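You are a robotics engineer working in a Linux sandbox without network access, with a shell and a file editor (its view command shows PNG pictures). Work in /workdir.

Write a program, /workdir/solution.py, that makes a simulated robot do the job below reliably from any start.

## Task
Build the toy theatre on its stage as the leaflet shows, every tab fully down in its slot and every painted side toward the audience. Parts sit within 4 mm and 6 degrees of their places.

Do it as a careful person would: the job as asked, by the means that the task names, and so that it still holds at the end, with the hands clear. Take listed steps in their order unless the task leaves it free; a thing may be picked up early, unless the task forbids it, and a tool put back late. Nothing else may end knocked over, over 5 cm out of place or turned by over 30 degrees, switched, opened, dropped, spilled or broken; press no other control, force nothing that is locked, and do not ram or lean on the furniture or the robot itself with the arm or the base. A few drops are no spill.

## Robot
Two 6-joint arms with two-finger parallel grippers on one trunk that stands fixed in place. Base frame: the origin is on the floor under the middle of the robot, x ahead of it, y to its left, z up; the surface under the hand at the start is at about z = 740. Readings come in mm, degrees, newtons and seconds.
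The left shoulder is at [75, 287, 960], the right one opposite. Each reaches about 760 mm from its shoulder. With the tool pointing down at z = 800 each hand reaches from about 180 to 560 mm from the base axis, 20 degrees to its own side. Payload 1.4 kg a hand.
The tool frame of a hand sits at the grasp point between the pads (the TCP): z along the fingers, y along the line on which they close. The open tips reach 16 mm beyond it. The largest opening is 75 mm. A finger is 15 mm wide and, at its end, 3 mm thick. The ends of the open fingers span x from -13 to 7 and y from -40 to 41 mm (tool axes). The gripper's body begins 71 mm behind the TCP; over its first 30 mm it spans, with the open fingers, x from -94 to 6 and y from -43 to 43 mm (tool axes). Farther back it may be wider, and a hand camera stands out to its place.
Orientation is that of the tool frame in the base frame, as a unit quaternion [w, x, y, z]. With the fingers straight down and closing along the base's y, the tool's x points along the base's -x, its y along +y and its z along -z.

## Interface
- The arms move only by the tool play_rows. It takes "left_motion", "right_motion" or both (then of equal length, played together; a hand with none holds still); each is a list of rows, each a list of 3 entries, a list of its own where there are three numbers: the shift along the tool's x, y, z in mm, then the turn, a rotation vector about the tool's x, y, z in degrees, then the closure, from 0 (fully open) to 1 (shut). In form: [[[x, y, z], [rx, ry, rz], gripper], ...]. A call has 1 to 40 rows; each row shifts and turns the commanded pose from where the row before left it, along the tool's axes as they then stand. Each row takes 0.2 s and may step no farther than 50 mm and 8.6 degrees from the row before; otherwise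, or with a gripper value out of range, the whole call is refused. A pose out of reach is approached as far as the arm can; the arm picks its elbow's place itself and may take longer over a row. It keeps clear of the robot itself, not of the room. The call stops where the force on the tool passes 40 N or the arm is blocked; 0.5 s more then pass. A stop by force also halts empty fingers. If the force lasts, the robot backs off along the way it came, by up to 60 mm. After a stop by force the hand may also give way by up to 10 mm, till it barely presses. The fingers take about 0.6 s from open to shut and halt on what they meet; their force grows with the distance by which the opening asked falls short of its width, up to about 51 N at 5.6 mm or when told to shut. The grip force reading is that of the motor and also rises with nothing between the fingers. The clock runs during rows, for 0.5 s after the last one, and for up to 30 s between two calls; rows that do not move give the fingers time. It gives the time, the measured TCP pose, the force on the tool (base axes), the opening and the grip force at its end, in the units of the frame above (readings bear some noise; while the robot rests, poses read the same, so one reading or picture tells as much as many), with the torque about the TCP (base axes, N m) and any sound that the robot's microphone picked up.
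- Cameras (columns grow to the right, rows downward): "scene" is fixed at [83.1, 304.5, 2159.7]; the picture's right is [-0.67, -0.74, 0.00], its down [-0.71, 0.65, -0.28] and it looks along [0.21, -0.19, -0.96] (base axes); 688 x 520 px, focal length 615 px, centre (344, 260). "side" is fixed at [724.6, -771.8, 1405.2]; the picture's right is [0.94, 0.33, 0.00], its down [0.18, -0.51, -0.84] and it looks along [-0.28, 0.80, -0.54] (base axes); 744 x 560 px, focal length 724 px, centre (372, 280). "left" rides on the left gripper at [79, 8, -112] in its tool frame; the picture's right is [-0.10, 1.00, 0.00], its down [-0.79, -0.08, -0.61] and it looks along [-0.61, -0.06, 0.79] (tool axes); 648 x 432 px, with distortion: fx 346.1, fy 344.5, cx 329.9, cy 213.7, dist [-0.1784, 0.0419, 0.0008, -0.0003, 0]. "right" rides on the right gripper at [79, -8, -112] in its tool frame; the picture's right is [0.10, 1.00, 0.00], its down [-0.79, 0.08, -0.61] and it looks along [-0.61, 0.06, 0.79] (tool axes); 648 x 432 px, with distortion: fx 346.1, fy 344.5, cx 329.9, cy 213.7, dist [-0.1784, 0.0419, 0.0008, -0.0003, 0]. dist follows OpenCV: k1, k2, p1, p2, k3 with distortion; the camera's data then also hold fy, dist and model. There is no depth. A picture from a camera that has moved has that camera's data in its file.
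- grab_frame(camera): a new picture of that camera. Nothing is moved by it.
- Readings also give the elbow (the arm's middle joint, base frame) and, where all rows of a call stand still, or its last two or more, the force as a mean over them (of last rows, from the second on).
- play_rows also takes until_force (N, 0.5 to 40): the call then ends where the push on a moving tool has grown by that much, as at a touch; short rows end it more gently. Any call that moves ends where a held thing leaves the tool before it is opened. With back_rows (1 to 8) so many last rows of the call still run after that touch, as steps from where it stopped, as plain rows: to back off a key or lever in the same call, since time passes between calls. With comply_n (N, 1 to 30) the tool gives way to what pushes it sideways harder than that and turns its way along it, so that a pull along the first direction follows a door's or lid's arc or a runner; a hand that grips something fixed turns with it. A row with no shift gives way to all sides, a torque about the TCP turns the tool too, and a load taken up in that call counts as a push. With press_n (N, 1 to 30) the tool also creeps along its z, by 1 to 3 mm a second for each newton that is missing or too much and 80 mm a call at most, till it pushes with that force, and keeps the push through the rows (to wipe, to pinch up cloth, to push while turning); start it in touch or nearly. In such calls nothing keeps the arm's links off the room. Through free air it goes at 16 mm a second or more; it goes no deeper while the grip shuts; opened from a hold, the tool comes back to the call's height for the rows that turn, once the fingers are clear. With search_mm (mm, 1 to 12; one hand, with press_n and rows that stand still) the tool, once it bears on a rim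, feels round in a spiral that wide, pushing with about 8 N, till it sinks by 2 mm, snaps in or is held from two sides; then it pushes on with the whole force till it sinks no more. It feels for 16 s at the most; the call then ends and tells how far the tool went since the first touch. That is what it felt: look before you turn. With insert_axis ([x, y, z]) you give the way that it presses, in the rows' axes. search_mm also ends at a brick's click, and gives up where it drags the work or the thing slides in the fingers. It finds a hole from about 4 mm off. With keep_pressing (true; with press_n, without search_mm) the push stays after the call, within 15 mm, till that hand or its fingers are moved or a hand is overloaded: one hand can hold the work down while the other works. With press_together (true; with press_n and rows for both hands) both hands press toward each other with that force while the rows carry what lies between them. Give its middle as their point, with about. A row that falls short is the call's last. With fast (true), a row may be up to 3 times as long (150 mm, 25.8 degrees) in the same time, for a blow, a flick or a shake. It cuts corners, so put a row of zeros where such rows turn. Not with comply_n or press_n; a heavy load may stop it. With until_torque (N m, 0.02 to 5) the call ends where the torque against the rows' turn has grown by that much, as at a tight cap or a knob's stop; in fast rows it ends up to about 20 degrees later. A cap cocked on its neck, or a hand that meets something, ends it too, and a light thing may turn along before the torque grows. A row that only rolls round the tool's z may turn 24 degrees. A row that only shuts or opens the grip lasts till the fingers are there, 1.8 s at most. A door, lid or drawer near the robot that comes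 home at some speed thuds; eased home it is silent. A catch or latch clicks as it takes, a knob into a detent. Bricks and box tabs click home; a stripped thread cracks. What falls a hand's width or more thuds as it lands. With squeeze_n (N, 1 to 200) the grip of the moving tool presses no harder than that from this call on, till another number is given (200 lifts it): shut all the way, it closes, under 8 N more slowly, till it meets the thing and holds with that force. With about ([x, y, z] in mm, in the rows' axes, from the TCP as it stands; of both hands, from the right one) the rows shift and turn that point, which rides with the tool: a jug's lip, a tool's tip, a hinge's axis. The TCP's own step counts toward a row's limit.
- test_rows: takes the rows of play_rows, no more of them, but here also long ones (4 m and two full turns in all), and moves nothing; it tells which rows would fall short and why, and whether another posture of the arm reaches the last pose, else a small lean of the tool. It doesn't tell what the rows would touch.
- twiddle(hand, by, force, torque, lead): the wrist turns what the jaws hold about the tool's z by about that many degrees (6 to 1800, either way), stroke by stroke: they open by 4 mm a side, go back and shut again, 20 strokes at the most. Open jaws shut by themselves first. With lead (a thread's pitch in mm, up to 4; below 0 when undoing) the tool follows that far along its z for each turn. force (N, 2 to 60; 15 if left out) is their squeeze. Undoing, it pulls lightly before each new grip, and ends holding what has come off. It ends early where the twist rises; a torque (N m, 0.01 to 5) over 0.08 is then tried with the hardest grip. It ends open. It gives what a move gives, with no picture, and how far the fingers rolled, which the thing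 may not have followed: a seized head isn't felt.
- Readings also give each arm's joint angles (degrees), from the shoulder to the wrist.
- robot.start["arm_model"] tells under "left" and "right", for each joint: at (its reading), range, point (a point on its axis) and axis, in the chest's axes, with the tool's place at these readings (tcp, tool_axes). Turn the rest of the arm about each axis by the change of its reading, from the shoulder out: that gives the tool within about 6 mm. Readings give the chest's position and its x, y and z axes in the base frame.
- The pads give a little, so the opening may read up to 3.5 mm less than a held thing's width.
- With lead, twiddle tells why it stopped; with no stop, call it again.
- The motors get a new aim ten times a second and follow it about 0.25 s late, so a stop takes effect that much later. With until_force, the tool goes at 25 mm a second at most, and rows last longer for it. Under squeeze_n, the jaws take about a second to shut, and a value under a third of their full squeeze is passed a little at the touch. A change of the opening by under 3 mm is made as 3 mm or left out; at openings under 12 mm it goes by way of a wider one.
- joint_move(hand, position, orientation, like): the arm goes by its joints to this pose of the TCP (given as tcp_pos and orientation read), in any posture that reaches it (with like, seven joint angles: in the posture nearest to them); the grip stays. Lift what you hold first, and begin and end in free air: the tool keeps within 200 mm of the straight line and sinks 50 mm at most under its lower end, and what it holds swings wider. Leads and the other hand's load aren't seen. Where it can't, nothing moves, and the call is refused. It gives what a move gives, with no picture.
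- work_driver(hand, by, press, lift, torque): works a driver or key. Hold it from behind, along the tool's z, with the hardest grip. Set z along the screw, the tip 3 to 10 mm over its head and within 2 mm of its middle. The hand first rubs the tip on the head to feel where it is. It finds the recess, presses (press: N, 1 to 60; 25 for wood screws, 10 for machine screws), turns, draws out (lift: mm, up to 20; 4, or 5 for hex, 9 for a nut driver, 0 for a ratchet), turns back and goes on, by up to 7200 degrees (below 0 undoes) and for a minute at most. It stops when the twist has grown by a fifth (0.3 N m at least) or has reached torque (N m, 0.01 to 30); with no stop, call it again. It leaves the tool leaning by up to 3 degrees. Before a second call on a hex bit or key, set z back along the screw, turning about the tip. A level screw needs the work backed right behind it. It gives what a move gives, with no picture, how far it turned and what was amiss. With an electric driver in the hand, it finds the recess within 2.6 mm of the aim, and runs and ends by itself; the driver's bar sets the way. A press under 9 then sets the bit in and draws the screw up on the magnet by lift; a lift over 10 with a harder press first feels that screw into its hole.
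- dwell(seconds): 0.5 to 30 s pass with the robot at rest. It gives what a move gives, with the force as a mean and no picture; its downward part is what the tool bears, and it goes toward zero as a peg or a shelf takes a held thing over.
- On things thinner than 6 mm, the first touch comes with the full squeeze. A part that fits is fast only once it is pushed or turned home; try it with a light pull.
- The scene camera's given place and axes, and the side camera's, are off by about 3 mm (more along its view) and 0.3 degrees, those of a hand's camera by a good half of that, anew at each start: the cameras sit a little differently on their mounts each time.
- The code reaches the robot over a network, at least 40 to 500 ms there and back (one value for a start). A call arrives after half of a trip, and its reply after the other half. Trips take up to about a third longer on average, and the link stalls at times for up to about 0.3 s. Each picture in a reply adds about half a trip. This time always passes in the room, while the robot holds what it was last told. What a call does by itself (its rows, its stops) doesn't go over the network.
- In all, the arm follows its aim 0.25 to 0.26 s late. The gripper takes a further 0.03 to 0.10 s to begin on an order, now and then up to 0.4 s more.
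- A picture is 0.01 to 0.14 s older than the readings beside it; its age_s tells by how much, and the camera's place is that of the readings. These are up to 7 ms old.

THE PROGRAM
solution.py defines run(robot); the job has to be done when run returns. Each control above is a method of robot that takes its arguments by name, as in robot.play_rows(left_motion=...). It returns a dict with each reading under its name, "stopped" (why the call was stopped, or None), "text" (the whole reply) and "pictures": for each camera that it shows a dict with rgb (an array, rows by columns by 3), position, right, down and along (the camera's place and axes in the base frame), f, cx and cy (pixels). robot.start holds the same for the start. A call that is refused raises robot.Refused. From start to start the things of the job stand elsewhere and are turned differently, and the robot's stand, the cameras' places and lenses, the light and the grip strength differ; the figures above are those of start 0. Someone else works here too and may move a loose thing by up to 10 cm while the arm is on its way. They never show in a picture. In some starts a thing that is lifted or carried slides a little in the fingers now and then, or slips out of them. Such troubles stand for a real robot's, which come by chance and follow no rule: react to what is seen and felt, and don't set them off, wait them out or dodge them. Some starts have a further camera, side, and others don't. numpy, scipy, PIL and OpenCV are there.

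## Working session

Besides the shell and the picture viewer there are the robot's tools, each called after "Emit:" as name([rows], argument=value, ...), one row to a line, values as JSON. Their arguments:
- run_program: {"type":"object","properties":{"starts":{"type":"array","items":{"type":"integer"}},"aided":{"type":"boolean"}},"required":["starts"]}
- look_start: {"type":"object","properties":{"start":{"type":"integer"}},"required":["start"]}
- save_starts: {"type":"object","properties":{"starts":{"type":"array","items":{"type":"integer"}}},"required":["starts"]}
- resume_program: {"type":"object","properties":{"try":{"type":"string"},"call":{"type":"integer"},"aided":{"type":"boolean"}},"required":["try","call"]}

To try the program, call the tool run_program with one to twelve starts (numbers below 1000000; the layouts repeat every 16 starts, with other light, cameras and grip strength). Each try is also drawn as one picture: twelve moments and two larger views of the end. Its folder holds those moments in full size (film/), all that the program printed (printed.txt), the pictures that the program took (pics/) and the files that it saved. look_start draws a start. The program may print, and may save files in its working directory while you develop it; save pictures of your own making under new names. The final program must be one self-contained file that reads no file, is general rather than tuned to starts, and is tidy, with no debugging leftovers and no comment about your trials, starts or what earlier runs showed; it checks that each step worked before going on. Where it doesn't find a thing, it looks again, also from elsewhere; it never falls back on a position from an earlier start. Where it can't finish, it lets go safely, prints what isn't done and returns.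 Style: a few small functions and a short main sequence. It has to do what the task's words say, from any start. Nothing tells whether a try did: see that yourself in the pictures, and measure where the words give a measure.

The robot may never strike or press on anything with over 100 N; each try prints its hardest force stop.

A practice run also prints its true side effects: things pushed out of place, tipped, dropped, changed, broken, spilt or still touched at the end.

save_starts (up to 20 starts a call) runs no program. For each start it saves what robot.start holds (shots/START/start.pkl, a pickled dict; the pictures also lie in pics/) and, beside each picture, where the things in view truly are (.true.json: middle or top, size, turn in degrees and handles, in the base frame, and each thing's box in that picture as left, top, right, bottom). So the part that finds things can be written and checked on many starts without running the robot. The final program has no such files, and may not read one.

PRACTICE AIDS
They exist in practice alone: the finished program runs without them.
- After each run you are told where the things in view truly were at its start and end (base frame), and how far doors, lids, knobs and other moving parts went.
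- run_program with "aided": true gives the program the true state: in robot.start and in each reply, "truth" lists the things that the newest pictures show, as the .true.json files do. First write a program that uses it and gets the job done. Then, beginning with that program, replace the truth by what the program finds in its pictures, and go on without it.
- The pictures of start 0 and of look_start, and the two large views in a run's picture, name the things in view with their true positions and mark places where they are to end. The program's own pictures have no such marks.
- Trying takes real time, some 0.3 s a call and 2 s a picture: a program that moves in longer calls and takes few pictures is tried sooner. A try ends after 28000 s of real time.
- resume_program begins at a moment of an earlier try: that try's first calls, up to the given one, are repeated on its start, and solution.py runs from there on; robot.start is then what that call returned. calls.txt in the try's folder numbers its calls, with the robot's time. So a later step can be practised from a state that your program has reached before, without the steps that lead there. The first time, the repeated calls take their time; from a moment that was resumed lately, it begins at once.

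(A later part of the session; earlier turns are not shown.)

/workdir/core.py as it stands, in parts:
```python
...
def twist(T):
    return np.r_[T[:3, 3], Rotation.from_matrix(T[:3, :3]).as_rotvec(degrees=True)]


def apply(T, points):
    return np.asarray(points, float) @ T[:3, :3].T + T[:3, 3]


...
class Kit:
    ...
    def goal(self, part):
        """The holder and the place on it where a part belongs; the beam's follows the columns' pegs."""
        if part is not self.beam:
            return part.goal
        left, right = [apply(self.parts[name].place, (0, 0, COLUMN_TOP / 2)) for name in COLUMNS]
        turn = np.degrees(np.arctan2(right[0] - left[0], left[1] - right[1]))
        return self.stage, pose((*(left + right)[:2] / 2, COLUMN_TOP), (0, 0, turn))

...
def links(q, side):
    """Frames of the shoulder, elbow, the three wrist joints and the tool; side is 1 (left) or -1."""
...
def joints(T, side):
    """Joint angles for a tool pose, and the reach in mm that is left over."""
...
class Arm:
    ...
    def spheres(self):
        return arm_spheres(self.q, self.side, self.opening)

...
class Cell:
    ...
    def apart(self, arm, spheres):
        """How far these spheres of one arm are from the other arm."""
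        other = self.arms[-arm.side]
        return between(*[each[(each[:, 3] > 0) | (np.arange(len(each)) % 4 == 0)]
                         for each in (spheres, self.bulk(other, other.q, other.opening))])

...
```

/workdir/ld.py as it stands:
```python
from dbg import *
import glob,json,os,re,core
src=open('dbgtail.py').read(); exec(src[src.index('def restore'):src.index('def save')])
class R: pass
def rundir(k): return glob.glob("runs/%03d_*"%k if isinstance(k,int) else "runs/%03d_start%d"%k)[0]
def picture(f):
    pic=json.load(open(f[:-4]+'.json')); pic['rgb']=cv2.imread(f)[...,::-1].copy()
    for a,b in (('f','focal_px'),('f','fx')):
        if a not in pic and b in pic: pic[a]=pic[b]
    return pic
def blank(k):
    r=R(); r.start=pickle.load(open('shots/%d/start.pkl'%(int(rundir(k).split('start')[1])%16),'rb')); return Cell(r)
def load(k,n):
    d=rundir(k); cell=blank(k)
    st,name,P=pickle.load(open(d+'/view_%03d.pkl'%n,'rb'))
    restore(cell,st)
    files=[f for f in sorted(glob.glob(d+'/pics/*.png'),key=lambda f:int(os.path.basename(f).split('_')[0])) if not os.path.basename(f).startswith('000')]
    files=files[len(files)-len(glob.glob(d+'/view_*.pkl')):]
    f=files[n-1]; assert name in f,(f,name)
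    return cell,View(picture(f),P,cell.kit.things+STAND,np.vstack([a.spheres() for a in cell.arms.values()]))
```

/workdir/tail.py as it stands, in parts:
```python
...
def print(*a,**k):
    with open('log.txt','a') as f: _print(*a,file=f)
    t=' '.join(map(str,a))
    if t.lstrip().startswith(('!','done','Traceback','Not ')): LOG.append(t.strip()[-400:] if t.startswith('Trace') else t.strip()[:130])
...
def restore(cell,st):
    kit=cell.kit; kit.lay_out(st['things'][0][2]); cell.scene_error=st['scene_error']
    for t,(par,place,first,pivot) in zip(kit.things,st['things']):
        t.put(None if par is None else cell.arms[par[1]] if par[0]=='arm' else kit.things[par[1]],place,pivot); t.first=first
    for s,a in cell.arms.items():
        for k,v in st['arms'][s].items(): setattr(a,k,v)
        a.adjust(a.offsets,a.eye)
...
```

View /workdir/v/sh.png

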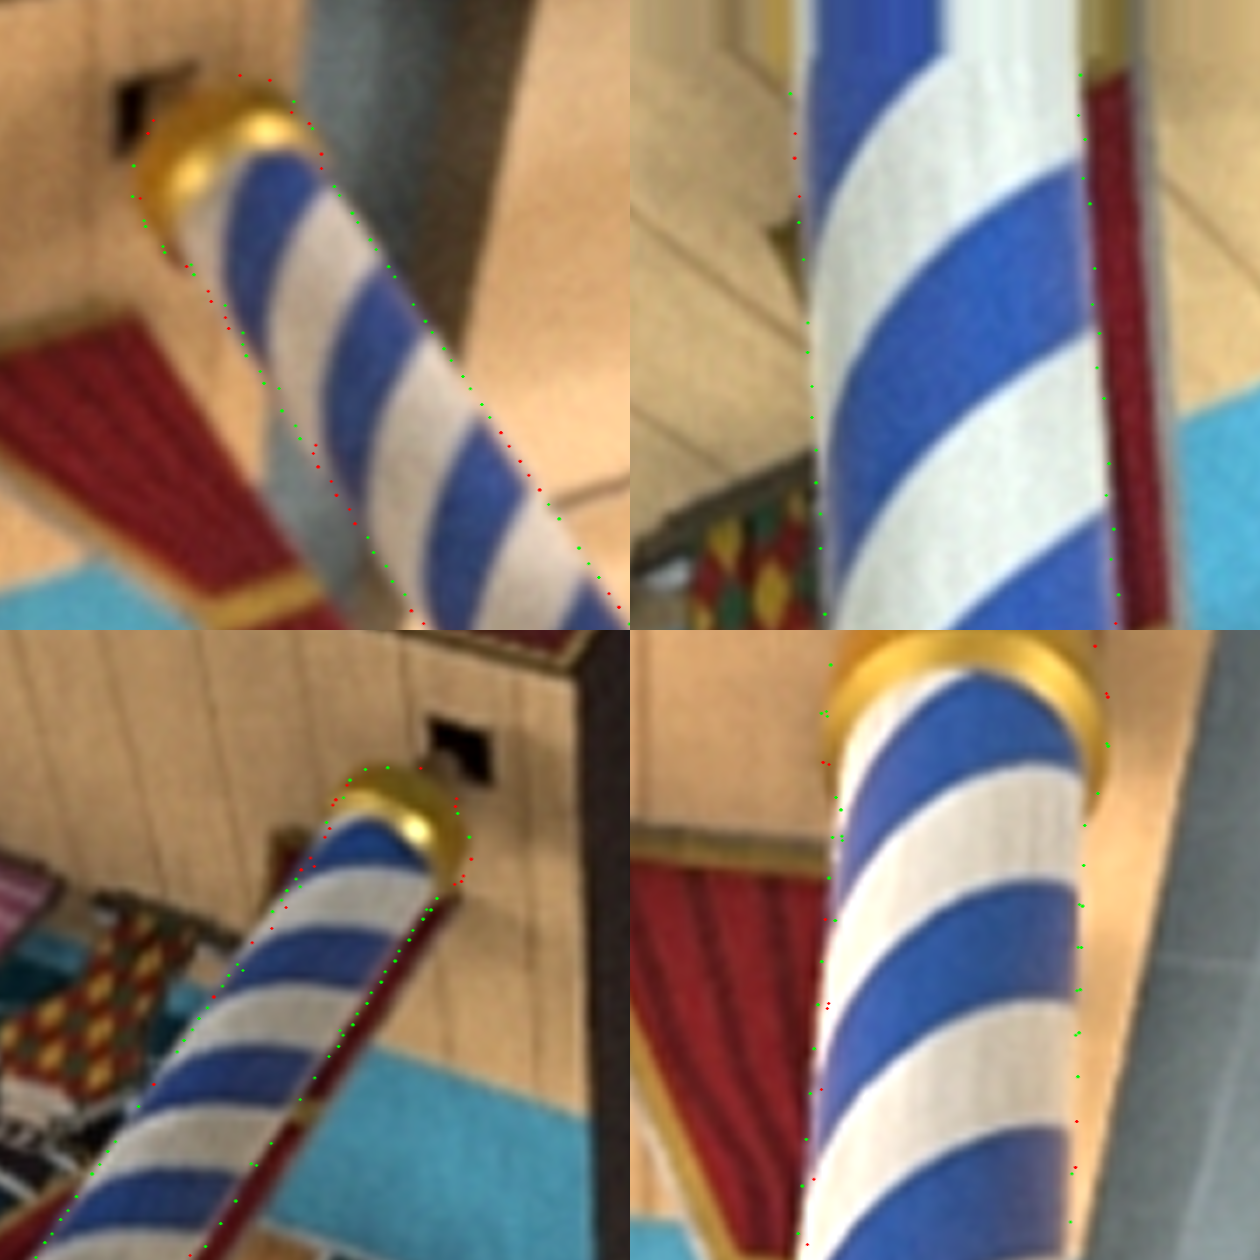

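```bash
cd /workdir; cat > t75.py <<'E'
from ld import *
for n in (130,131,133,135,137,139,141,143,145,147,149,151,153,155,157,159):
    cell,v=load((22,39),n); a=cell.arms[1]; part=cell.kit.parts['left column']
    print(n,'q',a.motors,'cmd-q',joints(a.command,1)[0]-a.motors,'trim',a.trim,'way',a.way,'P',twist(inv(cell.kit.stage.place@part.goal[1])@part.pose))
print(a.limits.T)
E
python3 t75.py; sed -n '528,540p' runs/022_start39/calls.txt | cut -c1-220; grep -A130 '== left column' runs/022_start39/log.txt | grep -v ' loc \| tab ' | cut -c1-120 | head -30
```

```text
130 q [ 50.81  56.89  43.47  32.98 104.5   12.1 ] cmd-q [-0.41  0.37 -1.1  -0.28  0.21 -0.12] trim [ 0.26  0.36  0.08  1.09 -0.19  0.68] way [-1. -1.  1. -1. -1. -1.] P [ 133.86 -443.94   -7.21   -0.32    0.04    1.13]
131 q [ -8.23 -23.14 148.46  13.2   60.51 -29.5 ] cmd-q [ 1.11  1.31  1.84 -4.26  0.89  1.87] trim [0.71 0.62 0.96 2.5  0.47 1.18] way [ 1.  1.  1. -1.  1.  1.] P [-4.76  4.91 27.74  0.41  1.31 -0.31]
133 q [ -6.93 -20.23 152.91   6.03  61.61 -27.7 ] cmd-q [ 0.98  1.3   1.79 -3.96  0.75  1.49] trim [0.66 0.69 1.1  2.5  0.44 1.07] way [ 1.  1.  1. -1.  1.  1.] P [-4.71  0.17 14.03 -0.1   1.05  0.16]
135 q [ -6.52 -20.2  152.97   5.38  61.62 -27.31] cmd-q [ 0.78  1.13  1.78 -3.37  0.83  1.27] trim [0.57 0.59 1.14 2.5  0.46 0.94] way [ 1.  1.  1. -1.  1.  1.] P [-2.68 -0.91 14.57 -0.19  0.68  0.03]
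137 q [ -6.83 -20.7  153.34   5.73  61.51 -27.8 ] cmd-q [ 1.18  1.36  1.82 -3.92  0.98  1.84] trim [0.79 0.56 1.28 2.5  0.59 1.18] way [ 1.  1.  1. -1.  1.  1.] P [-4.9   0.78 14.01  0.06  0.84 -0.03]
139 q [ -7.   -20.88 153.68   5.33  61.08 -27.69] cmd-q [ 1.2   1.33  1.69 -3.69  1.28  1.75] trim [0.77 0.54 1.24 2.5  0.65 1.15] way [ 1.  1.  1. -1.  1.  1.] P [-4.78 -0.52 14.01 -0.24  0.75 -0.16]
141 q [ -6.71 -20.96 153.88   5.41  61.39 -27.5 ] cmd-q [ 1.17  1.51  1.39 -3.71  1.1   1.86] trim [0.9  0.57 1.18 2.5  0.71 1.4 ] way [ 1.  1.  1. -1.  1.  1.] P [-6.94 -0.74 12.55 -0.14  0.99 -0.02]
143 q [ -8.5  -21.78 157.55  -1.34  58.41 -27.01] cmd-q [ 1.43  1.46  1.54 -3.78  1.27  2.04] trim [1.07 0.83 1.06 2.5  0.81 1.51] way [ 1.  1.  1. -1.  1.  1.] P [-5.51 -0.32 12.69 -0.18  1.07 -0.02]
145 q [ -8.57 -22.13 157.8   -1.42  58.11 -27.31] cmd-q [ 1.63  1.64  1.52 -3.87  1.53  2.28] trim [1.18 0.77 1.18 2.5  0.85 1.6 ] way [ 1.  1.  1. -1.  1.  1.] P [-6.1  -0.73 13.08 -0.23  0.89 -0.26]
147 q [ -8.49 -21.97 157.76  -1.64  58.11 -26.81] cmd-q [ 1.35  1.37  1.71 -3.96  1.32  1.85] trim [1.04 0.73 1.17 2.5  0.76 1.48] way [ 1.  1.  1. -1.  1.  1.] P [-6.02 -1.69 12.98 -0.43  1.21 -0.08]
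149 q [ -8.52 -21.46 158.07  -3.04  57.97 -27.  ] cmd-q [ 1.39  1.09  1.26 -3.    1.41  2.26] trim [1.12 0.57 0.98 2.5  0.88 1.69] way [ 1.  1.  1. -1.  1.  1.] P [-2.9  -1.09 12.37 -0.15  0.67 -0.26]
151 q [-10.02 -22.21 162.   -10.1   55.   -25.6 ] cmd-q [ 1.63  1.72  1.64 -4.62  1.62  2.16] trim [1.34 0.9  1.11 2.5  1.07 1.76] way [ 1.  1.  1. -1.  1.  1.] P [-6.89 -2.14 12.12 -0.48  1.61 -0.13]
153 q [-10.11 -21.96 162.19 -11.11  54.82 -25.71] cmd-q [ 1.61  1.39  1.77 -4.11  1.66  2.21] trim [1.38 0.78 1.14 2.5  1.17 1.74] way [ 1.  1.  1. -1.  1.  1.] P [-4.34 -1.73 12.9  -0.32  1.23 -0.2 ]
155 q [-10.76 -22.14 162.97 -12.11  54.32 -25.8 ] cmd-q [ 1.92  1.28  1.63 -4.29  1.84  2.52] trim [1.49 0.55 1.11 2.5  1.36 1.89] way [ 1.  1.  1. -1.  1.  1.] P [-5.25 -0.06 12.17 -0.16  1.29 -0.02]
157 q [-10.89 -23.12 163.71 -12.29  54.18 -25.5 ] cmd-q [ 1.68  1.79  1.61 -4.6   1.59  2.29] trim [1.46 0.8  1.08 2.5  1.36 1.88] way [ 1.  1.  1. -1.  1.  1.] P [-8.22 -0.89 12.69 -0.19  1.4   0.11]
159 q [-10.89 -23.12 163.71 -12.29  54.18 -25.5 ] cmd-q [ 1.68  1.79  1.61 -4.6   1.59  2.29] trim [1.46 0.8  1.08 2.5  1.36 1.88] way [ 1.  1.  1. -1.  1.  1.] P [-19.01   5.19  13.67   2.59   6.71   0.29]
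[[-148.  -88.    2.  -88.    2. -118.]
 [ 173.  118.  175.   88.  178.  118.]]
528 1544.0 s play_rows
529 1546.0 s play_rows
530 1547.4 s play_rows
531 1549.2 s play_rows
532 1558.8 s play_rows
533 1567.4 s play_rows
534 1572.0 s play_rows
535 1582.7 s play_rows
536 1590.1 s play_rows
537 1592.2 s play_rows
538 1592.2 s grab_frame
539 1592.4 s grab_frame
540 1598.9 s play_rows
== left column t1508 c522 p129 r1636
   pick left column t1508 c522 p129 r1637 left cost 11.2 pinch(0,105) z=(0.66,-0.38,-0.64) open 47
       grip 0 18.4
   insert t1549 c531 p130 r1657 stage [-82. 116.   0.]
     fit v132 left col n156 0.69 d[0.21, 0.1, 0.23] mv[ 2.1 -0.5  9.6 -0.3 -1.  -0.1]
     fit v134 left col n171 0.73 d[0.22, 0.09, 0.25] mv[-0.4  1.3 -0.   0.4 -0.1 -0.1]
     fit v136 left col n167 0.72 d[0.22, 0.09, 0.25] mv[ 0.7  0.6 -0.   0.3 -0.1 -0.1]
     fit v138 left col n164 0.71 d[0.22, 0.09, 0.24] mv[ 0.4  0.8  0.   0.4  0.  -0.1]
     fit v140 left col n181 0.75 d[0.22, 0.1, 0.25] mv[ 0.3  1.  -0.   0.3 -0.3 -0.1]
       rub 1.5
       rub 2.5
     fit v142 left col n155 0.69 d[0.26, 0.09, 0.24] mv[-7.8  4.6  0.6  2.3  3.9  0. ]
     fit v144 left col n167 0.72 d[0.25, 0.09, 0.24] mv[-0.3  0.1 -0.  -0.   0.1  0. ]
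     fit v146 left col n184 0.77 d[0.25, 0.09, 0.23] mv[-0.2  0.2 -0.1  0.1  0.3  0. ]
     fit v148 left col n176 0.75 d[0.26, 0.09, 0.25] mv[-0.2  0.2  0.1  0.1  0.1  0. ]
       rub 1.5
       rub 2.5
     fit v150 left col n170 0.77 d[0.24, 0.09, 0.19] mv[-9.8  4.6  0.5  2.   4.5  0.1]
     fit v152 left col n154 0.71 d[0.28, 0.11, 0.22] mv[-0.7 -0.6  0.  -0.3  0.4  0.2]
     fit v154 left col n165 0.79 d[0.26, 0.1, 0.2] mv[-1.  -0.4  0.1 -0.1  0.8  0.1]
     fit v156 left col n166 0.76 d[0.26, 0.1, 0.2] mv[-1.7 -0.2  0.1 -0.2  0.7  0.1]
       rub 1.5
       rub 2.5
--
== left column t1814 c646 p159 r1943
   insert t1814 c646 p159 r1943 stage [-82. 116.   0.]
   !TROUBLE a place is out of reach t1814 c646 p159 r1943 ['attempt', 'set_part', 'insert', 'travel', 'need']
Trying again: a place is out of reach.
       spot [ -64.  -304.     6.8   -0.    90.    -0. ]
== left column t1814 c647 p160 r1946
```

```bash
cd /workdir; cat > t76.py <<'E'
from ld import *
import sys
for s in (32,33,35,36,37,39,42,44):
    d=rundir((22,s)); out=[]; cell=blank((22,s))
    for f in sorted(glob.glob(d+'/view_*.pkl')):
        st,name,P=pickle.load(open(f,'rb'))
        for side,a in st['arms'].items():
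            lag=joints(a['command'],side)[0]-a['motors']; ex=np.abs(lag)-FRICTION
            if ex.max()>1.5: out.append('%d%s:j%d%+.1f'%(int(f[-7:-4]),'LR'[side<0],ex.argmax()+1,lag[ex.argmax()]))
    print(s,len(out),' '.join(out[:60]))
E
python3 t76.py; ls runs/022_start39/film; ls runs/022_start39/pics | tail -3
```

```text
32 12 107L:j3-2.5 108L:j3-2.5 109L:j3-2.5 114R:j3-3.0 115R:j3-3.0 121R:j3-2.2 122R:j3-2.2 199R:j3-2.7 204R:j3-2.3 205R:j3-2.3 211R:j4+2.4 212R:j3-2.8
33 6 113R:j3+2.1 114R:j3+2.1 135R:j4-2.0 136R:j4-2.0 137R:j3+2.3 138R:j3+2.3
35 19 77L:j2+2.4 78L:j2+2.4 99L:j3-2.3 106L:j4+2.0 107L:j4+2.0 113L:j3-2.4 114L:j3-2.4 115L:j3-2.9 120L:j3-3.0 121L:j3-3.0 122L:j3-3.0 123L:j6-2.1 124L:j6-2.1 125L:j6-2.1 126L:j6-2.1 127L:j6-2.1 128L:j6-2.1 129L:j6-2.1 150L:j3-2.2
36 0 
37 22 85L:j3-2.2 86L:j3-2.2 96L:j3-2.2 97L:j3-2.2 98L:j3-2.2 135L:j3-2.5 136L:j3-2.5 137L:j3-2.5 138L:j3-2.5 139L:j3-2.5 140L:j3-2.5 141L:j3-2.5 142L:j3-2.5 142R:j3+2.1 143L:j3-2.5 143R:j3+2.1 144L:j3-2.5 145L:j3-2.5 146L:j3-2.5 147L:j3-2.5 148L:j3-2.5 149L:j3-2.5
39 39 50L:j3+2.3 82L:j3+2.8 103L:j3+2.4 124L:j4-2.1 125L:j4-2.1 126L:j4-2.1 127L:j4-2.1 128L:j4-2.1 129L:j4-2.1 131L:j4-4.3 132L:j4-4.3 133L:j4-4.0 134L:j4-4.0 135L:j4-3.4 136L:j4-3.4 137L:j4-3.9 138L:j4-3.9 139L:j4-3.7 140L:j4-3.7 141L:j4-3.7 142L:j4-3.7 143L:j4-3.8 144L:j4-3.8 145L:j4-3.9 146L:j4-3.9 147L:j4-4.0 148L:j4-4.0 149L:j4-3.0 150L:j4-3.0 151L:j4-4.6 152L:j4-4.6 153L:j4-4.1 154L:j4-4.1 155L:j4-4.3 156L:j4-4.3 157L:j4-4.6 158L:j4-4.6 159L:j4-4.6 160L:j4-4.6
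42 2 107R:j3+2.7 168R:j2-2.3
44 7 103L:j3-2.6 104L:j3-2.6 105L:j3-2.6 139R:j2-2.4 140R:j2-2.4 141R:j2-2.4 142R:j2-2.4
00_0s.png
01_63s.png
02_133s.png
03_207s.png
04_292s.png
05_453s.png
06_674s.png
07_851s.png
08_1063s.png
09_1325s.png
10_1642s.png
11_1816s.png
703_scene.png
704_scene.json
704_scene.png
```

```bash
cd /workdir; cat > t77.py <<'E'
from ld import *
import sys
s,side=int(sys.argv[1]),int(sys.argv[2]); d=rundir((22,s)); last=None
for f in sorted(glob.glob(d+'/view_*.pkl'))[:int(sys.argv[3])]:
    st,name,P=pickle.load(open(f,'rb')); a=st['arms'][side]
    if last is not None and np.abs(a['motors']-last).max()<8: continue
    last=a['motors']; R=links(a['motors'],side)[-1]
    print(f[-7:-4],'q',a['motors'].round(0).astype(int),'lag',(joints(a['command'],side)[0]-a['motors']-a['way']*FRICTION).round(1),'E',twist(a['command']@inv(R))[3:].round(1))
E
python3 t77.py 39 1 133
```

```text
001 q [-24  -8 102  77  86 -24] lag [ 0.   1.2 -0.8  0.3  0.1  0.6] E [-0.3  0.1  0.3]
002 q [13 22 78 71 92 13] lag [-0.1 -0.4  0.3 -0.  -0.   0.2] E [ 0.1 -0.4  0.5]
003 q [ 13  24  79  75  78 -79] lag [ 0.   0.  -0.3 -0.   0.   0.2] E [-0.   1.4 -0.1]
004 q [  7  30  83  61  49 -83] lag [-0.1  0.1 -0.2  0.2 -0.4  0.3] E [-0.6  0.8  0.2]
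005 q [ 21  23 100  56  83 -70] lag [ 0.1 -0.3  0.  -0.2  0.1  0.2] E [ 0.  -1.   0.3]
006 q [14 25 90 63 78 92] lag [ 0.1  0.  -0.  -0.   0.1  0.4] E [-0.1  0.7  0.9]
007 q [  1 -12 131  36  75 -15] lag [ 0.4  0.3  0.  -0.4  0.3  0.5] E [-0.1 -0.5 -0.1]
008 q [-22  20  82  74  86 -24] lag [-0.1 -0.2  0.3 -0.4  0.   0.1] E [ 0.3  0.3 -0. ]
009 q [-24  -7 100  78  84 -26] lag [-0.3 -0.2  0.5 -0.4 -0.3 -0.3] E [-0.5 -0.1 -0.3]
016 q [-26 -31 132  71  76 -51] lag [ 0.   0.3  0.4 -0.4  0.   0.4] E [-0.2 -0.3  0.1]
017 q [-25  -7 101  78  84 -26] lag [-0.  -0.3  0.4 -0.6  0.2  0. ] E [ 0.7 -0.4  0.3]
021 q [ 16   6 141  43 116 107] lag [ 0.2  0.4 -0.8  0.1  0.2  0.3] E [0.7 0.1 0.1]
023 q [ -12   18  127   35   98 -104] lag [ 0.1  0.4  0.3 -1.  -0.   0.3] E [ 0.2  0.6 -0. ]
024 q [-25  -7 101  78  84 -26] lag [-0.2  0.3  0.4 -0.5 -0.1 -0.2] E [-0.2 -0.7  0.6]
025 q [-39  41  75  70  80  49] lag [ 0.1  0.2  0.4 -0.4 -0.2 -0.1] E [-0.4 -0.3  0.6]
026 q [ 8 55 57 68 78 97] lag [ 0.  -0.1  0.3 -0.6 -0.1 -0. ] E [0.3 0.6 0.1]
032 q [-37  34 104  62  65  47] lag [-0.   0.5 -0.  -0.8 -0.3  0. ] E [-0.8 -0.2  0.1]
033 q [ 2 49 79 50 58 91] lag [ 0.   0.4 -0.4 -0.4 -0.1 -0.1] E [ 0.3  0.7 -0. ]
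041 q [-44  19 121  41  89  44] lag [ 0.3  0.8 -0.4 -0.5 -0.4  0.4] E [-0.7  0.6 -0.1]
042 q [ 14  44  81  56  88 103] lag [ 0.1  0.4 -0.3 -0.6  0.1  0.1] E [0.6 0.3 0.3]
048 q [-25  -7 100  79  84 -27] lag [-0.1 -0.1  1.2 -1.3 -0.3  0.4] E [-0.3 -0.9  0.3]
049 q [ 23  51  65  67  87 -69] lag [-0.   0.6 -1.   0.1 -0.3  0.3] E [ 0.3  0.5 -0.3]
050 q [-25  -6  99  79  84 -26] lag [-0.1 -0.7  1.8 -1.4 -0.2  0.1] E [-0.5 -0.4  0.9]
051 q [ 49  44  75  29  64 -35] lag [ 0.   0.5  0.2 -0.9  0.1  0.1] E [-0.5 -0.4 -0.6]
052 q [  2  24 111  44  48 -89] lag [ 0.2  0.4  0.  -1.  -0.1  0.3] E [0.3 0.8 0.2]
060 q [ 28 -25 141  27 100  18] lag [ 0.3  0.1  0.4 -1.   0.1  0.4] E [-0.   0.2  0.5]
068 q [ 48  45  72  48  75 -42] lag [ 0.   0.6 -0.2 -0.8  0.3  0.3] E [ 0.4  0.4 -0.4]
069 q [ 22  26 104  43  70 -68] lag [ 0.1  0.4 -0.4 -0.9 -0.2  0.1] E [0.2 0.2 0.3]
075 q [ 50  47  69  40  69 -37] lag [-0.   0.7 -0.5 -0.6 -0.1 -0.1] E [0.5 0.2 0.2]
076 q [ 23  27 105  36  60 -65] lag [ 0.4  0.3  0.3 -1.5  0.2  0.4] E [0.5 0.3 0.2]
082 q [-36  56  51  79  80  51] lag [ 0.2 -0.9  2.3 -1.7 -0.5  0.3] E [-0.4  0.6  0.8]
083 q [ 18  43  72  63  78 106] lag [ 0.2  0.4 -0.5 -0.5 -0.2  0.4] E [0.3 0.4 0.4]
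089 q [ -4  27  85  69  89 -96] lag [ 0.3  0.1  0.1 -0.6 -0.4  0.9] E [-0.   0.5  0.4]
090 q [ 13  40  68  72  88 -79] lag [ 0.1  0.3  0.1 -0.8 -0.1  0.3] E [0.4 0.5 0.4]
096 q [-16  47  50  86  79  71] lag [ 0.1 -0.9  2.4 -1.9 -0.4  0.5] E [-0.7  0.1  1.1]
097 q [ 17  52  45  82  78 106] lag [ 0.1 -0.4  0.6 -1.3  0.   0.4] E [-0.1 -1.5  0.5]
103 q [-26  -6  99  78  84 -27] lag [ 0.2 -1.   1.8 -1.  -0.3  0.9] E [ 0.3 -0.6  0.5]
104 q [ 62 -10 133  33 125 101] lag [-0.1  1.  -0.5 -1.1  0.3  0.1] E [ 0.2 -0.4  0.5]
116 q [ 37  28  80  67  80 -55] lag [-0.1  0.7 -0.4 -0.8 -0.   0.3] E [-0.3  0.2  0.1]
117 q [ 11  13 105  61  78 -81] lag [ 0.3  0.2  0.2 -1.1 -0.1  0.6] E [0.3 0.3 0.5]
124 q [ 62 -10 132  35 125 101] lag [-0.2  0.9 -0.1 -1.7  0.4  0.2] E [-0.2 -0.6  0.7]
130 q [ 51  57  43  33 104  12] lag [-0.2  1.1 -1.7  0.1  0.6  0.3] E [-0.6 -0.8  0.5]
131 q [ -8 -23 148  13  61 -30] lag [ 0.9  0.6  1.3 -3.9  0.5  1.4] E [-0.4 -0.2  0.7]
```

View /workdir/runs/022_start39/film/10_1642s.png

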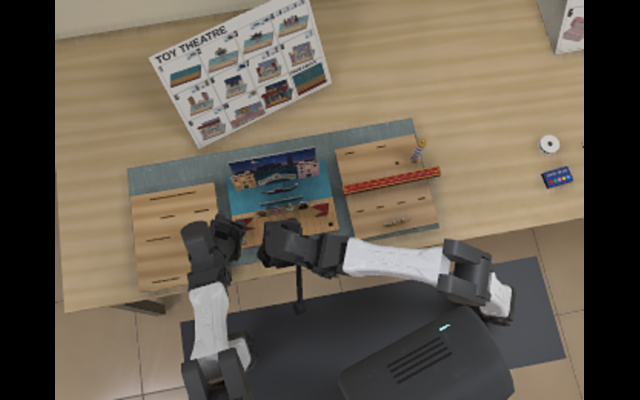

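```bash
cd /workdir; cat > t77.py <<'E'
from ld import *
import sys
for s in (39,32,37,44):
  for side in (1,-1):
    d=rundir((22,s)); last=None; out=[]
    for f in sorted(glob.glob(d+'/view_*.pkl')):
        st,name,P=pickle.load(open(f,'rb')); a=st['arms'][side]
        if last is not None and np.abs(a['motors']-last).max()<8: continue
        last=a['motors']; R=links(a['motors']+a['way']*FRICTION,side)[-1]
        out.append((a['command']-R)[:3,3])
    out=np.array(out); print(s,side,' '.join(str(np.median(x,0).round(0).astype(int)) for x in np.array_split(out,7)),'last',out[-4:].round(0).astype(int).tolist() if s==39 else '')
E
python3 t77.py
```

```text
39 1 [1 0 1] [ 1  0 -2] [ 2 -1 -3] [ 2 -2 -3] [ 2 -3 -2] [ 2 -2 -3] [ 4 -3 -2] last [[5, -1, 0], [5, -3, -3], [4, -4, -2], [4, -4, -1]]
39 -1 [2 0 0] [ 1  0 -1] [2 1 2] [ 0  0 -1] [2 1 2] [0 0 1] [-1  0 -1] last [[1, 1, 0], [-1, 0, 1], [-1, -2, -2], [-1, 0, -1]]
32 1 [ 1 -1  1] [1 1 1] [1 0 0] [ 0 -1 -1] [ 1 -2 -1] [ 2 -2 -1] [ 2  0 -2] last 
32 -1 [0 0 0] [2 1 1] [2 1 1] [1 1 2] [2 1 2] [2 0 2] [ 4 -1  3] last 
37 1 [ 0  0 -1] [ 0 -2  0] [ 1 -3  2] [ 0 -4  3] [ 1 -4  3] [ 1 -3  2] [ 1 -3  4] last 
37 -1 [0 0 1] [-1 -1  0] [ 0 -1  0] [ 0  0 -1] [ 2  0 -3] [ 2 -2 -2] [ 3 -2 -3] last 
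44 1 [1 0 1] [0 0 1] [3 1 1] [4 0 2] [4 2 4] [4 1 2] [6 1 3] last 
44 -1 [0 1 0] [1 0 0] [0 0 0] [0 0 4] [0 1 4] [0 0 3] [-1 -1  3] last 
```

```bash
cd /workdir; grep -A75 '== left column' runs/022_start39/log.txt | grep -A3 -B2 'rub 1.5' | head -8 | cut -c1-100; for s in 35 44; do echo "--- $s"; awk '/== left column/,/== setbeam|beam t/' runs/022_start$s/log.txt | grep -v ' loc ' | grep -v 'tab 0' | cut -c1-110 | head -34; done
```

```text
       tab 5.15 h 13.9 [-5.1 -0.2  1.9 -0.2  0.7 -0.1]
       tab 2.81 h 11.3 [ 1.4 -2.8 -0.8 -0.7 -0.5 -0.3]
       rub 1.5
       tab 2.98 h 12.7 [-1.4  3.   0.7  0.2  0.  -0.6]
       rub 2.5
       tab 4.56 h 13.0 [-3.3  4.6  1.   0.1  0.3 -0.1]
--- 35
== left column t1538 c473 p135 r1777
   pick left column t1538 c473 p135 r1778 left cost 9.8 pinch(0,105) z=(0.38,-0.66,-0.64) open 47
       grip 0 18.0
   insert t1581 c482 p136 r1798 stage [-82. 116.   0.]
     fit v138 left col n140 0.71 d[0.25, 0.09, 0.25] mv[ 0.8 -1.8  8.8 -0.7 -0.1  0. ]
     fit v140 left col n127 0.66 d[0.28, 0.1, 0.27] mv[-0.3  0.1 -0.   0.1  0.3  0. ]
       grip 33 33.1
     fit v142 left col n200 0.77 d[0.16, 0.17, 0.14] mv[-0.6  0.6  0.3  0.6  0.  -0.5]
   released left column True [-0.6  0.6  0.3  0.6  0.  -0.5]
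== right column t1649 c499 p142 r1873
   pick right column t1649 c499 p142 r1875 right cost 5.3 pinch(0,105) z=(0.30,0.17,-0.94) open 47
       grip 0 18.6
   insert t1678 c506 p143 r1889 stage [ -82. -116.    0.]
     fit v145 right co n204 0.77 d[0.26, 0.11, 0.26] mv[-1.3  1.8  0.6  0.7  0.7 -0.2]
       tab 1.37 h 14.5 [-0.9 -1.4  2.5 -0.  -0.  -0.2]
     fit v147 right co n198 0.76 d[0.25, 0.11, 0.24] mv[-1.2  1.8  0.3  0.7  0.6 -0.2]
       tab 1.00 h -0.1 [ -1.    0.3 -12.1  -0.1   0.2  -0.1]
       grip 47 47.3
     fit v149 right co n218 0.69 d[0.17, 0.11, 0.27] mv[-0.4  0.   0.4  0.1  0.   0.1]
   released right column True [-0.4  0.   0.4  0.1  0.   0.1]
       spot [-152.     8.   -21.2    0.    -0.   180. ]
     fit v151 beam n222 0.79 d[0.23, 0.43, 0.5] mv[0.8 8.  2.1 0.8 1.  0. ]
     fit v151 beam n205 0.82 d[0.18, 0.35, 0.4] mv[-1.1 -8.2  1.7  0.  -0.9 -0.5]
   !TROUBLE the beam is not seen where it should be t1805 c535 p151 r1984 ['inspect_beam', 'read_beam', 'locat
   !find failed v151 beam
     fit v151 beam n162 0.75 d[0.24, 0.79, 0.53] mv[ 2.2 -9.9  0.9 -1.5  0.3 -1.6]
     fit v151 beam n192 0.86 d[0.2, 0.73, 0.44] mv[-1.3  9.1 -1.9  0.6  0.4  0.8]
     fit v151 beam n187 0.74 d[0.52, 0.95, 1.14] mv[ 2.2 -6.4  0.2  0.6 -0.7  0. ]
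     fit v151 beam n205 0.89 d[0.62, 1.19, 1.28] mv[23.2 -6.9 -2.6 -0.4  0.9 -0. ]
   !TROUBLE the beam is not seen where it should be t1805 c535 p151 r1990 ['inspect_beam', 'read_beam', 'locat
   !find failed v151 beam
beam t1805 c535 p151 r1990 [-152.     8.   -21.2    0.     0.    -0. ]
--- 44
== left column t1549 c514 p118 r1690
   pick left column t1549 c514 p118 r1691 left cost 12.2 pinch(0,105) z=(0.38,-0.66,-0.64) open 47
       grip 0 18.8
   insert t1591 c523 p119 r1710 stage [-82. 116.   0.]
     fit v121 left col n169 0.78 d[0.28, 0.08, 0.26] mv[ 3.1 -0.8  7.3 -0.4 -1.3 -0.3]
       tab 1.43 h 15.8 [-1.4 -1.4  3.8 -0.2  0.2 -0. ]
     fit v123 left col n136 0.72 d[0.29, 0.09, 0.27] mv[ 2.   1.2 -0.3  0.4 -0.9 -0.3]
       tab 2.45 h 0.5 [  1.9  -2.4 -11.5  -0.4  -0.2  -0.1]
       grip 47 46.8
     fit v125 left col n193 0.68 d[0.18, 0.15, 0.12] mv[-0.5  0.2  0.7  0.2  0.  -0.4]
   released left column True [-0.5  0.2  0.7  0.2  0.  -0.4]
== right column t1660 c544 p125 r1775
   pick right column t1660 c544 p125 r1776 right cost 5.5 pinch(0,105) z=(0.30,0.17,-0.94) open 47
       grip 0 18.4
   insert t1687 c551 p126 r1789 stage [ -82. -116.    0.]
     fit v128 right co n189 0.78 d[0.3, 0.13, 0.27] mv[ 0.6  1.2  0.5  0.2  0.2 -0.1]
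       tab 1.59 h 14.5 [-1.6 -0.6  2.5  0.   0.3  0. ]
       tab 1.65 h 15.5 [-1.6  0.3  3.4 -0.1  0.   0.2]
     fit v130 right co n211 0.81 d[0.22, 0.12, 0.21] mv[-0.3  0.6 -0.1  0.1  0.2 -0. ]
       grip 47 47.4
     fit v132 right co n301 0.77 d[0.15, 0.11, 0.17] mv[-0.4  0.1  0.3 -0.1  0.   0.2]
   released right column True [-0.4  0.1  0.3 -0.1  0.   0.2]
       spot [-116.  -296.    -7.8    0.    -0.  -180. ]
     fit v134 beam n188 0.85 d[1.06, 0.57, 1.34] mv[ 4.7 -3.7 -4.9 -0.1  0.1  1.9]
     fit v134 beam n298 0.79 d[0.9, 0.53, 1.23] mv[-9.4  1.7  1.  -0.7 -1.   1.2]
     fit v134 beam n214 0.73 d[1.34, 0.72, 2.1] mv[-0.5 -2.7  7.5 -1.8  2.3 -0.3]
     fit v134 beam n170 0.79 d[1.27, 0.64, 1.63] mv[-3.9  3.5  5.7  1.4 -0.2  0.3]
     fit v134 beam n305 0.85 d[0.89, 0.53, 1.23] mv[-10.3  -1.9  -1.7  -0.8   1.   -1.1]
     fit v134 beam n165 0.87 d[1.41, 0.7, 1.79] mv[ 5.9  3.2  3.5  0.2  0.  -1.5]
     fit v134 beam n163 0.90 d[1.29, 0.65, 1.65] mv[-4.1 -2.9 -5.6  1.4 -0.  -0.3]
     fit v134 beam n152 0.81 d[1.45, 0.77, 2.06] mv[ 5.6  3.2 -4.5 -1.5 -0.1 -0.3]
beam t1771 c576 p134 r1869 [-116.  -296.    -7.8   -0.    -0.    -0. ]
```

```bash
cd /workdir; grep -n -m3 'meet\|out of reach' runs/022_start*/log.txt | cut -c1-250; cat > t78.py <<'E'
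from ld import *
for s in (35,32,37,42,44):
    d=rundir((22,s)); cell=blank((22,s)); out=[]
    for f in sorted(glob.glob(d+'/view_*.pkl')):
        st,name,P=pickle.load(open(f,'rb')); restore(cell,st); a=cell.arms[1]
        g=cell.apart(a,a.spheres())
        if g<62 and (not out or abs(out[-1][1]-g)>4 or int(f[-7:-4])>out[-1][0]+12): out.append((int(f[-7:-4]),round(g)))
    print(s,out)
E
python3 t78.py; grep -A12 '== clown' runs/022_start35/log.txt | cut -c1-200 | head -16
```

```text
runs/022_start35/log.txt:163:   ! c205 left hand out of reach, approached as far as the arm can row 6 (row 6: the arm would meet the other arm; short by 3.0 mm and 0.0 degrees)
runs/022_start35/log.txt:165:   ! c206 left hand out of reach, approached as far as the arm can row 4 (row 4: the arm would meet the other arm; short by 8.0 mm and 1.0 degrees)
runs/022_start35/log.txt:167:   ! c207 left hand out of reach, approached as far as the arm can row 4 (row 4: the arm would meet the other arm; short by 7.0 mm and 1.0 degrees)
runs/022_start39/log.txt:554:   !TROUBLE a place is out of reach t1791 c642 p158 r1924 ['attempt', 'set_part', 'insert', 'settle', 'need']
runs/022_start39/log.txt:555:Trying again: a place is out of reach.
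runs/022_start39/log.txt:562:   !TROUBLE a place is out of reach t1814 c646 p159 r1943 ['attempt', 'set_part', 'insert', 'travel', 'need']
35 [(18, 47), (22, 42), (24, 50), (27, 39), (36, 45), (44, 39), (46, 33), (48, 42), (61, 41), (71, 48), (73, 42), (82, 49), (88, 57), (91, 44), (93, 37), (97, 45), (102, 49), (109, 54), (120, 59), (137, 57), (144, 44), (153, 58), (174, 46)]
32 [(26, 48), (30, 38), (33, 48), (35, 44), (40, 60), (51, 43), (62, 33), (64, 18), (67, 45), (71, 32), (74, 45), (94, 60), (103, 46), (107, 57), (110, 47), (114, 43), (117, 48), (124, 40), (126, 36), (128, 47), (149, 55), (162, 55), (175, 52), (179, 48), (183, 54), (195, 50), (202, 57)]
37 [(20, 47), (22, 39), (26, 28), (31, 62), (37, 57), (41, 52), (46, 47), (48, 58), (51, 46), (53, 37), (55, 52), (60, 44), (64, 54), (67, 45), (69, 39), (71, 52), (76, 46), (83, 39), (85, 44), (113, 56), (117, 62), (120, 47), (124, 42), (134, 61)]
42 [(26, 41), (30, 24), (40, 42), (44, 48), (53, 38), (55, 44), (58, 58), (60, 52), (62, 36), (69, 45), (76, 49), (101, 42), (105, 34), (108, 50), (114, 45), (117, 51), (125, 62), (128, 47), (141, 43), (144, 36), (148, 42)]
44 [(26, 47), (30, 38), (50, 43), (54, 39), (58, 46), (66, 39), (76, 52), (106, 61), (113, 48), (120, 60), (146, 60), (150, 43)]
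== clown t693 c189 p57 r776
   pick clown t693 c189 p57 r777 left cost 5.6 pinch(0,44) z=(0.00,-0.17,-0.98) open 29
       loc v58 right rack n271 0.88 at[ 0.3 -3.6  6.  -0.7 -0.   0. ]
       grip 0 2.3
   insert t742 c198 p58 r799 stage [-26. -18.   0.]
       loc v59 stage n206 0.92 at[-0.9 -2.5  1.3 -0.2 -0.2 -0.2]
       loc v60 stage n292 0.98 at[0.4 1.  1.6 0.1 0.1 0.1]
     fit v60 clown n73 0.78 d[0.34, 0.17, 0.28] mv[ 0.4 -1.1  0.9  0.2 -0.1 -0.1]
   ! c205 left hand out of reach, approached as far as the arm can row 6 (row 6: the arm would meet the other arm; short by 3.0 mm and 0.0 degrees)
       tab 1.40 h 22.5 [ 1.4 -0.9 10.4 -0.2 -0.3  0.3]
   ! c206 left hand out of reach, approached as far as the arm can row 4 (row 4: the arm would meet the other arm; short by 8.0 mm and 1.0 degrees)
       tab 2.31 h 22.0 [ 2.2 -1.3 10.  -0.3 -0.5 -0.5]
   ! c207 left hand out of reach, approached as far as the arm can row 4 (row 4: the arm would meet the other arm; short by 7.0 mm and 1.0 degrees)
--
== clown t976 c299 p81 r1114
   insert t976 c299 p81 r1114 stage [-26. -18.   0.]
```

```bash
cd /workdir; cat > t78.py <<'E'
from ld import *
for s,n in ((35,61),(32,64),(42,30),(37,26),(35,46),(32,71),(42,105)):
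    d=rundir((22,s)); cell=blank((22,s))
    st,name,P=pickle.load(open(d+'/view_%03d.pkl'%n,'rb')); restore(cell,st); a,b=cell.arms[1],cell.arms[-1]
    A,B=a.spheres(),b.spheres(); D=cdist(A[:,:3],B[:,:3])-A[:,3:]-B[:,3]; i,j=np.unravel_index(D.argmin(),D.shape)
    seg=lambda x:[np.linspace(apply(x.pose,(-44,0,-166)),apply(x.pose,(0,0,0)),12)]
    print(s,n,round(D.min()),'L',apply(inv(a.pose),A[i,:3]).round(),A[i,3],'R',apply(inv(b.pose),B[j,:3]).round(),B[j,3],'axes',cdist(seg(a)[0],seg(b)[0]).min().round(),'wrists',norm(apply(a.pose,(-44,0,-166))-apply(b.pose,(-44,0,-166))).round(),a.opening,b.opening)
E
python3 t78.py
```

```text
35 61 41 L [  76. -197. -349.] 38.0 R [ -71.   67. -166.] 34.0 axes 158.0 wrists 251.0 2.3 29.3
32 64 18 L [-116.    8. -166.] 34.0 R [  19.   89. -300.] 38.0 axes 101.0 wrists 198.0 21.6 29.3
42 30 19 L [ 7. 22. -9.] 0.0 R [-5. 14. 16.] 0.0 axes 56.0 wrists 288.0 29.3 28.6
37 26 23 L [-20. -20.   0.] 0.0 R [-5. 12. 16.] 0.0 axes 67.0 wrists 281.0 29.2 19.6
35 46 33 L [ -92. -232. -302.] 38.0 R [-113.   19. -166.] 34.0 axes 120.0 wrists 230.0 2.3 20.3
32 71 32 L [ -31.  -71. -166.] 34.0 R [  -7.   91. -318.] 38.0 axes 108.0 wrists 205.0 21.6 29.3
42 105 31 L [-92.  39. -54.] 0.0 R [-70.  30. -74.] 13.0 axes 109.0 wrists 203.0 29.3 29.0
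```

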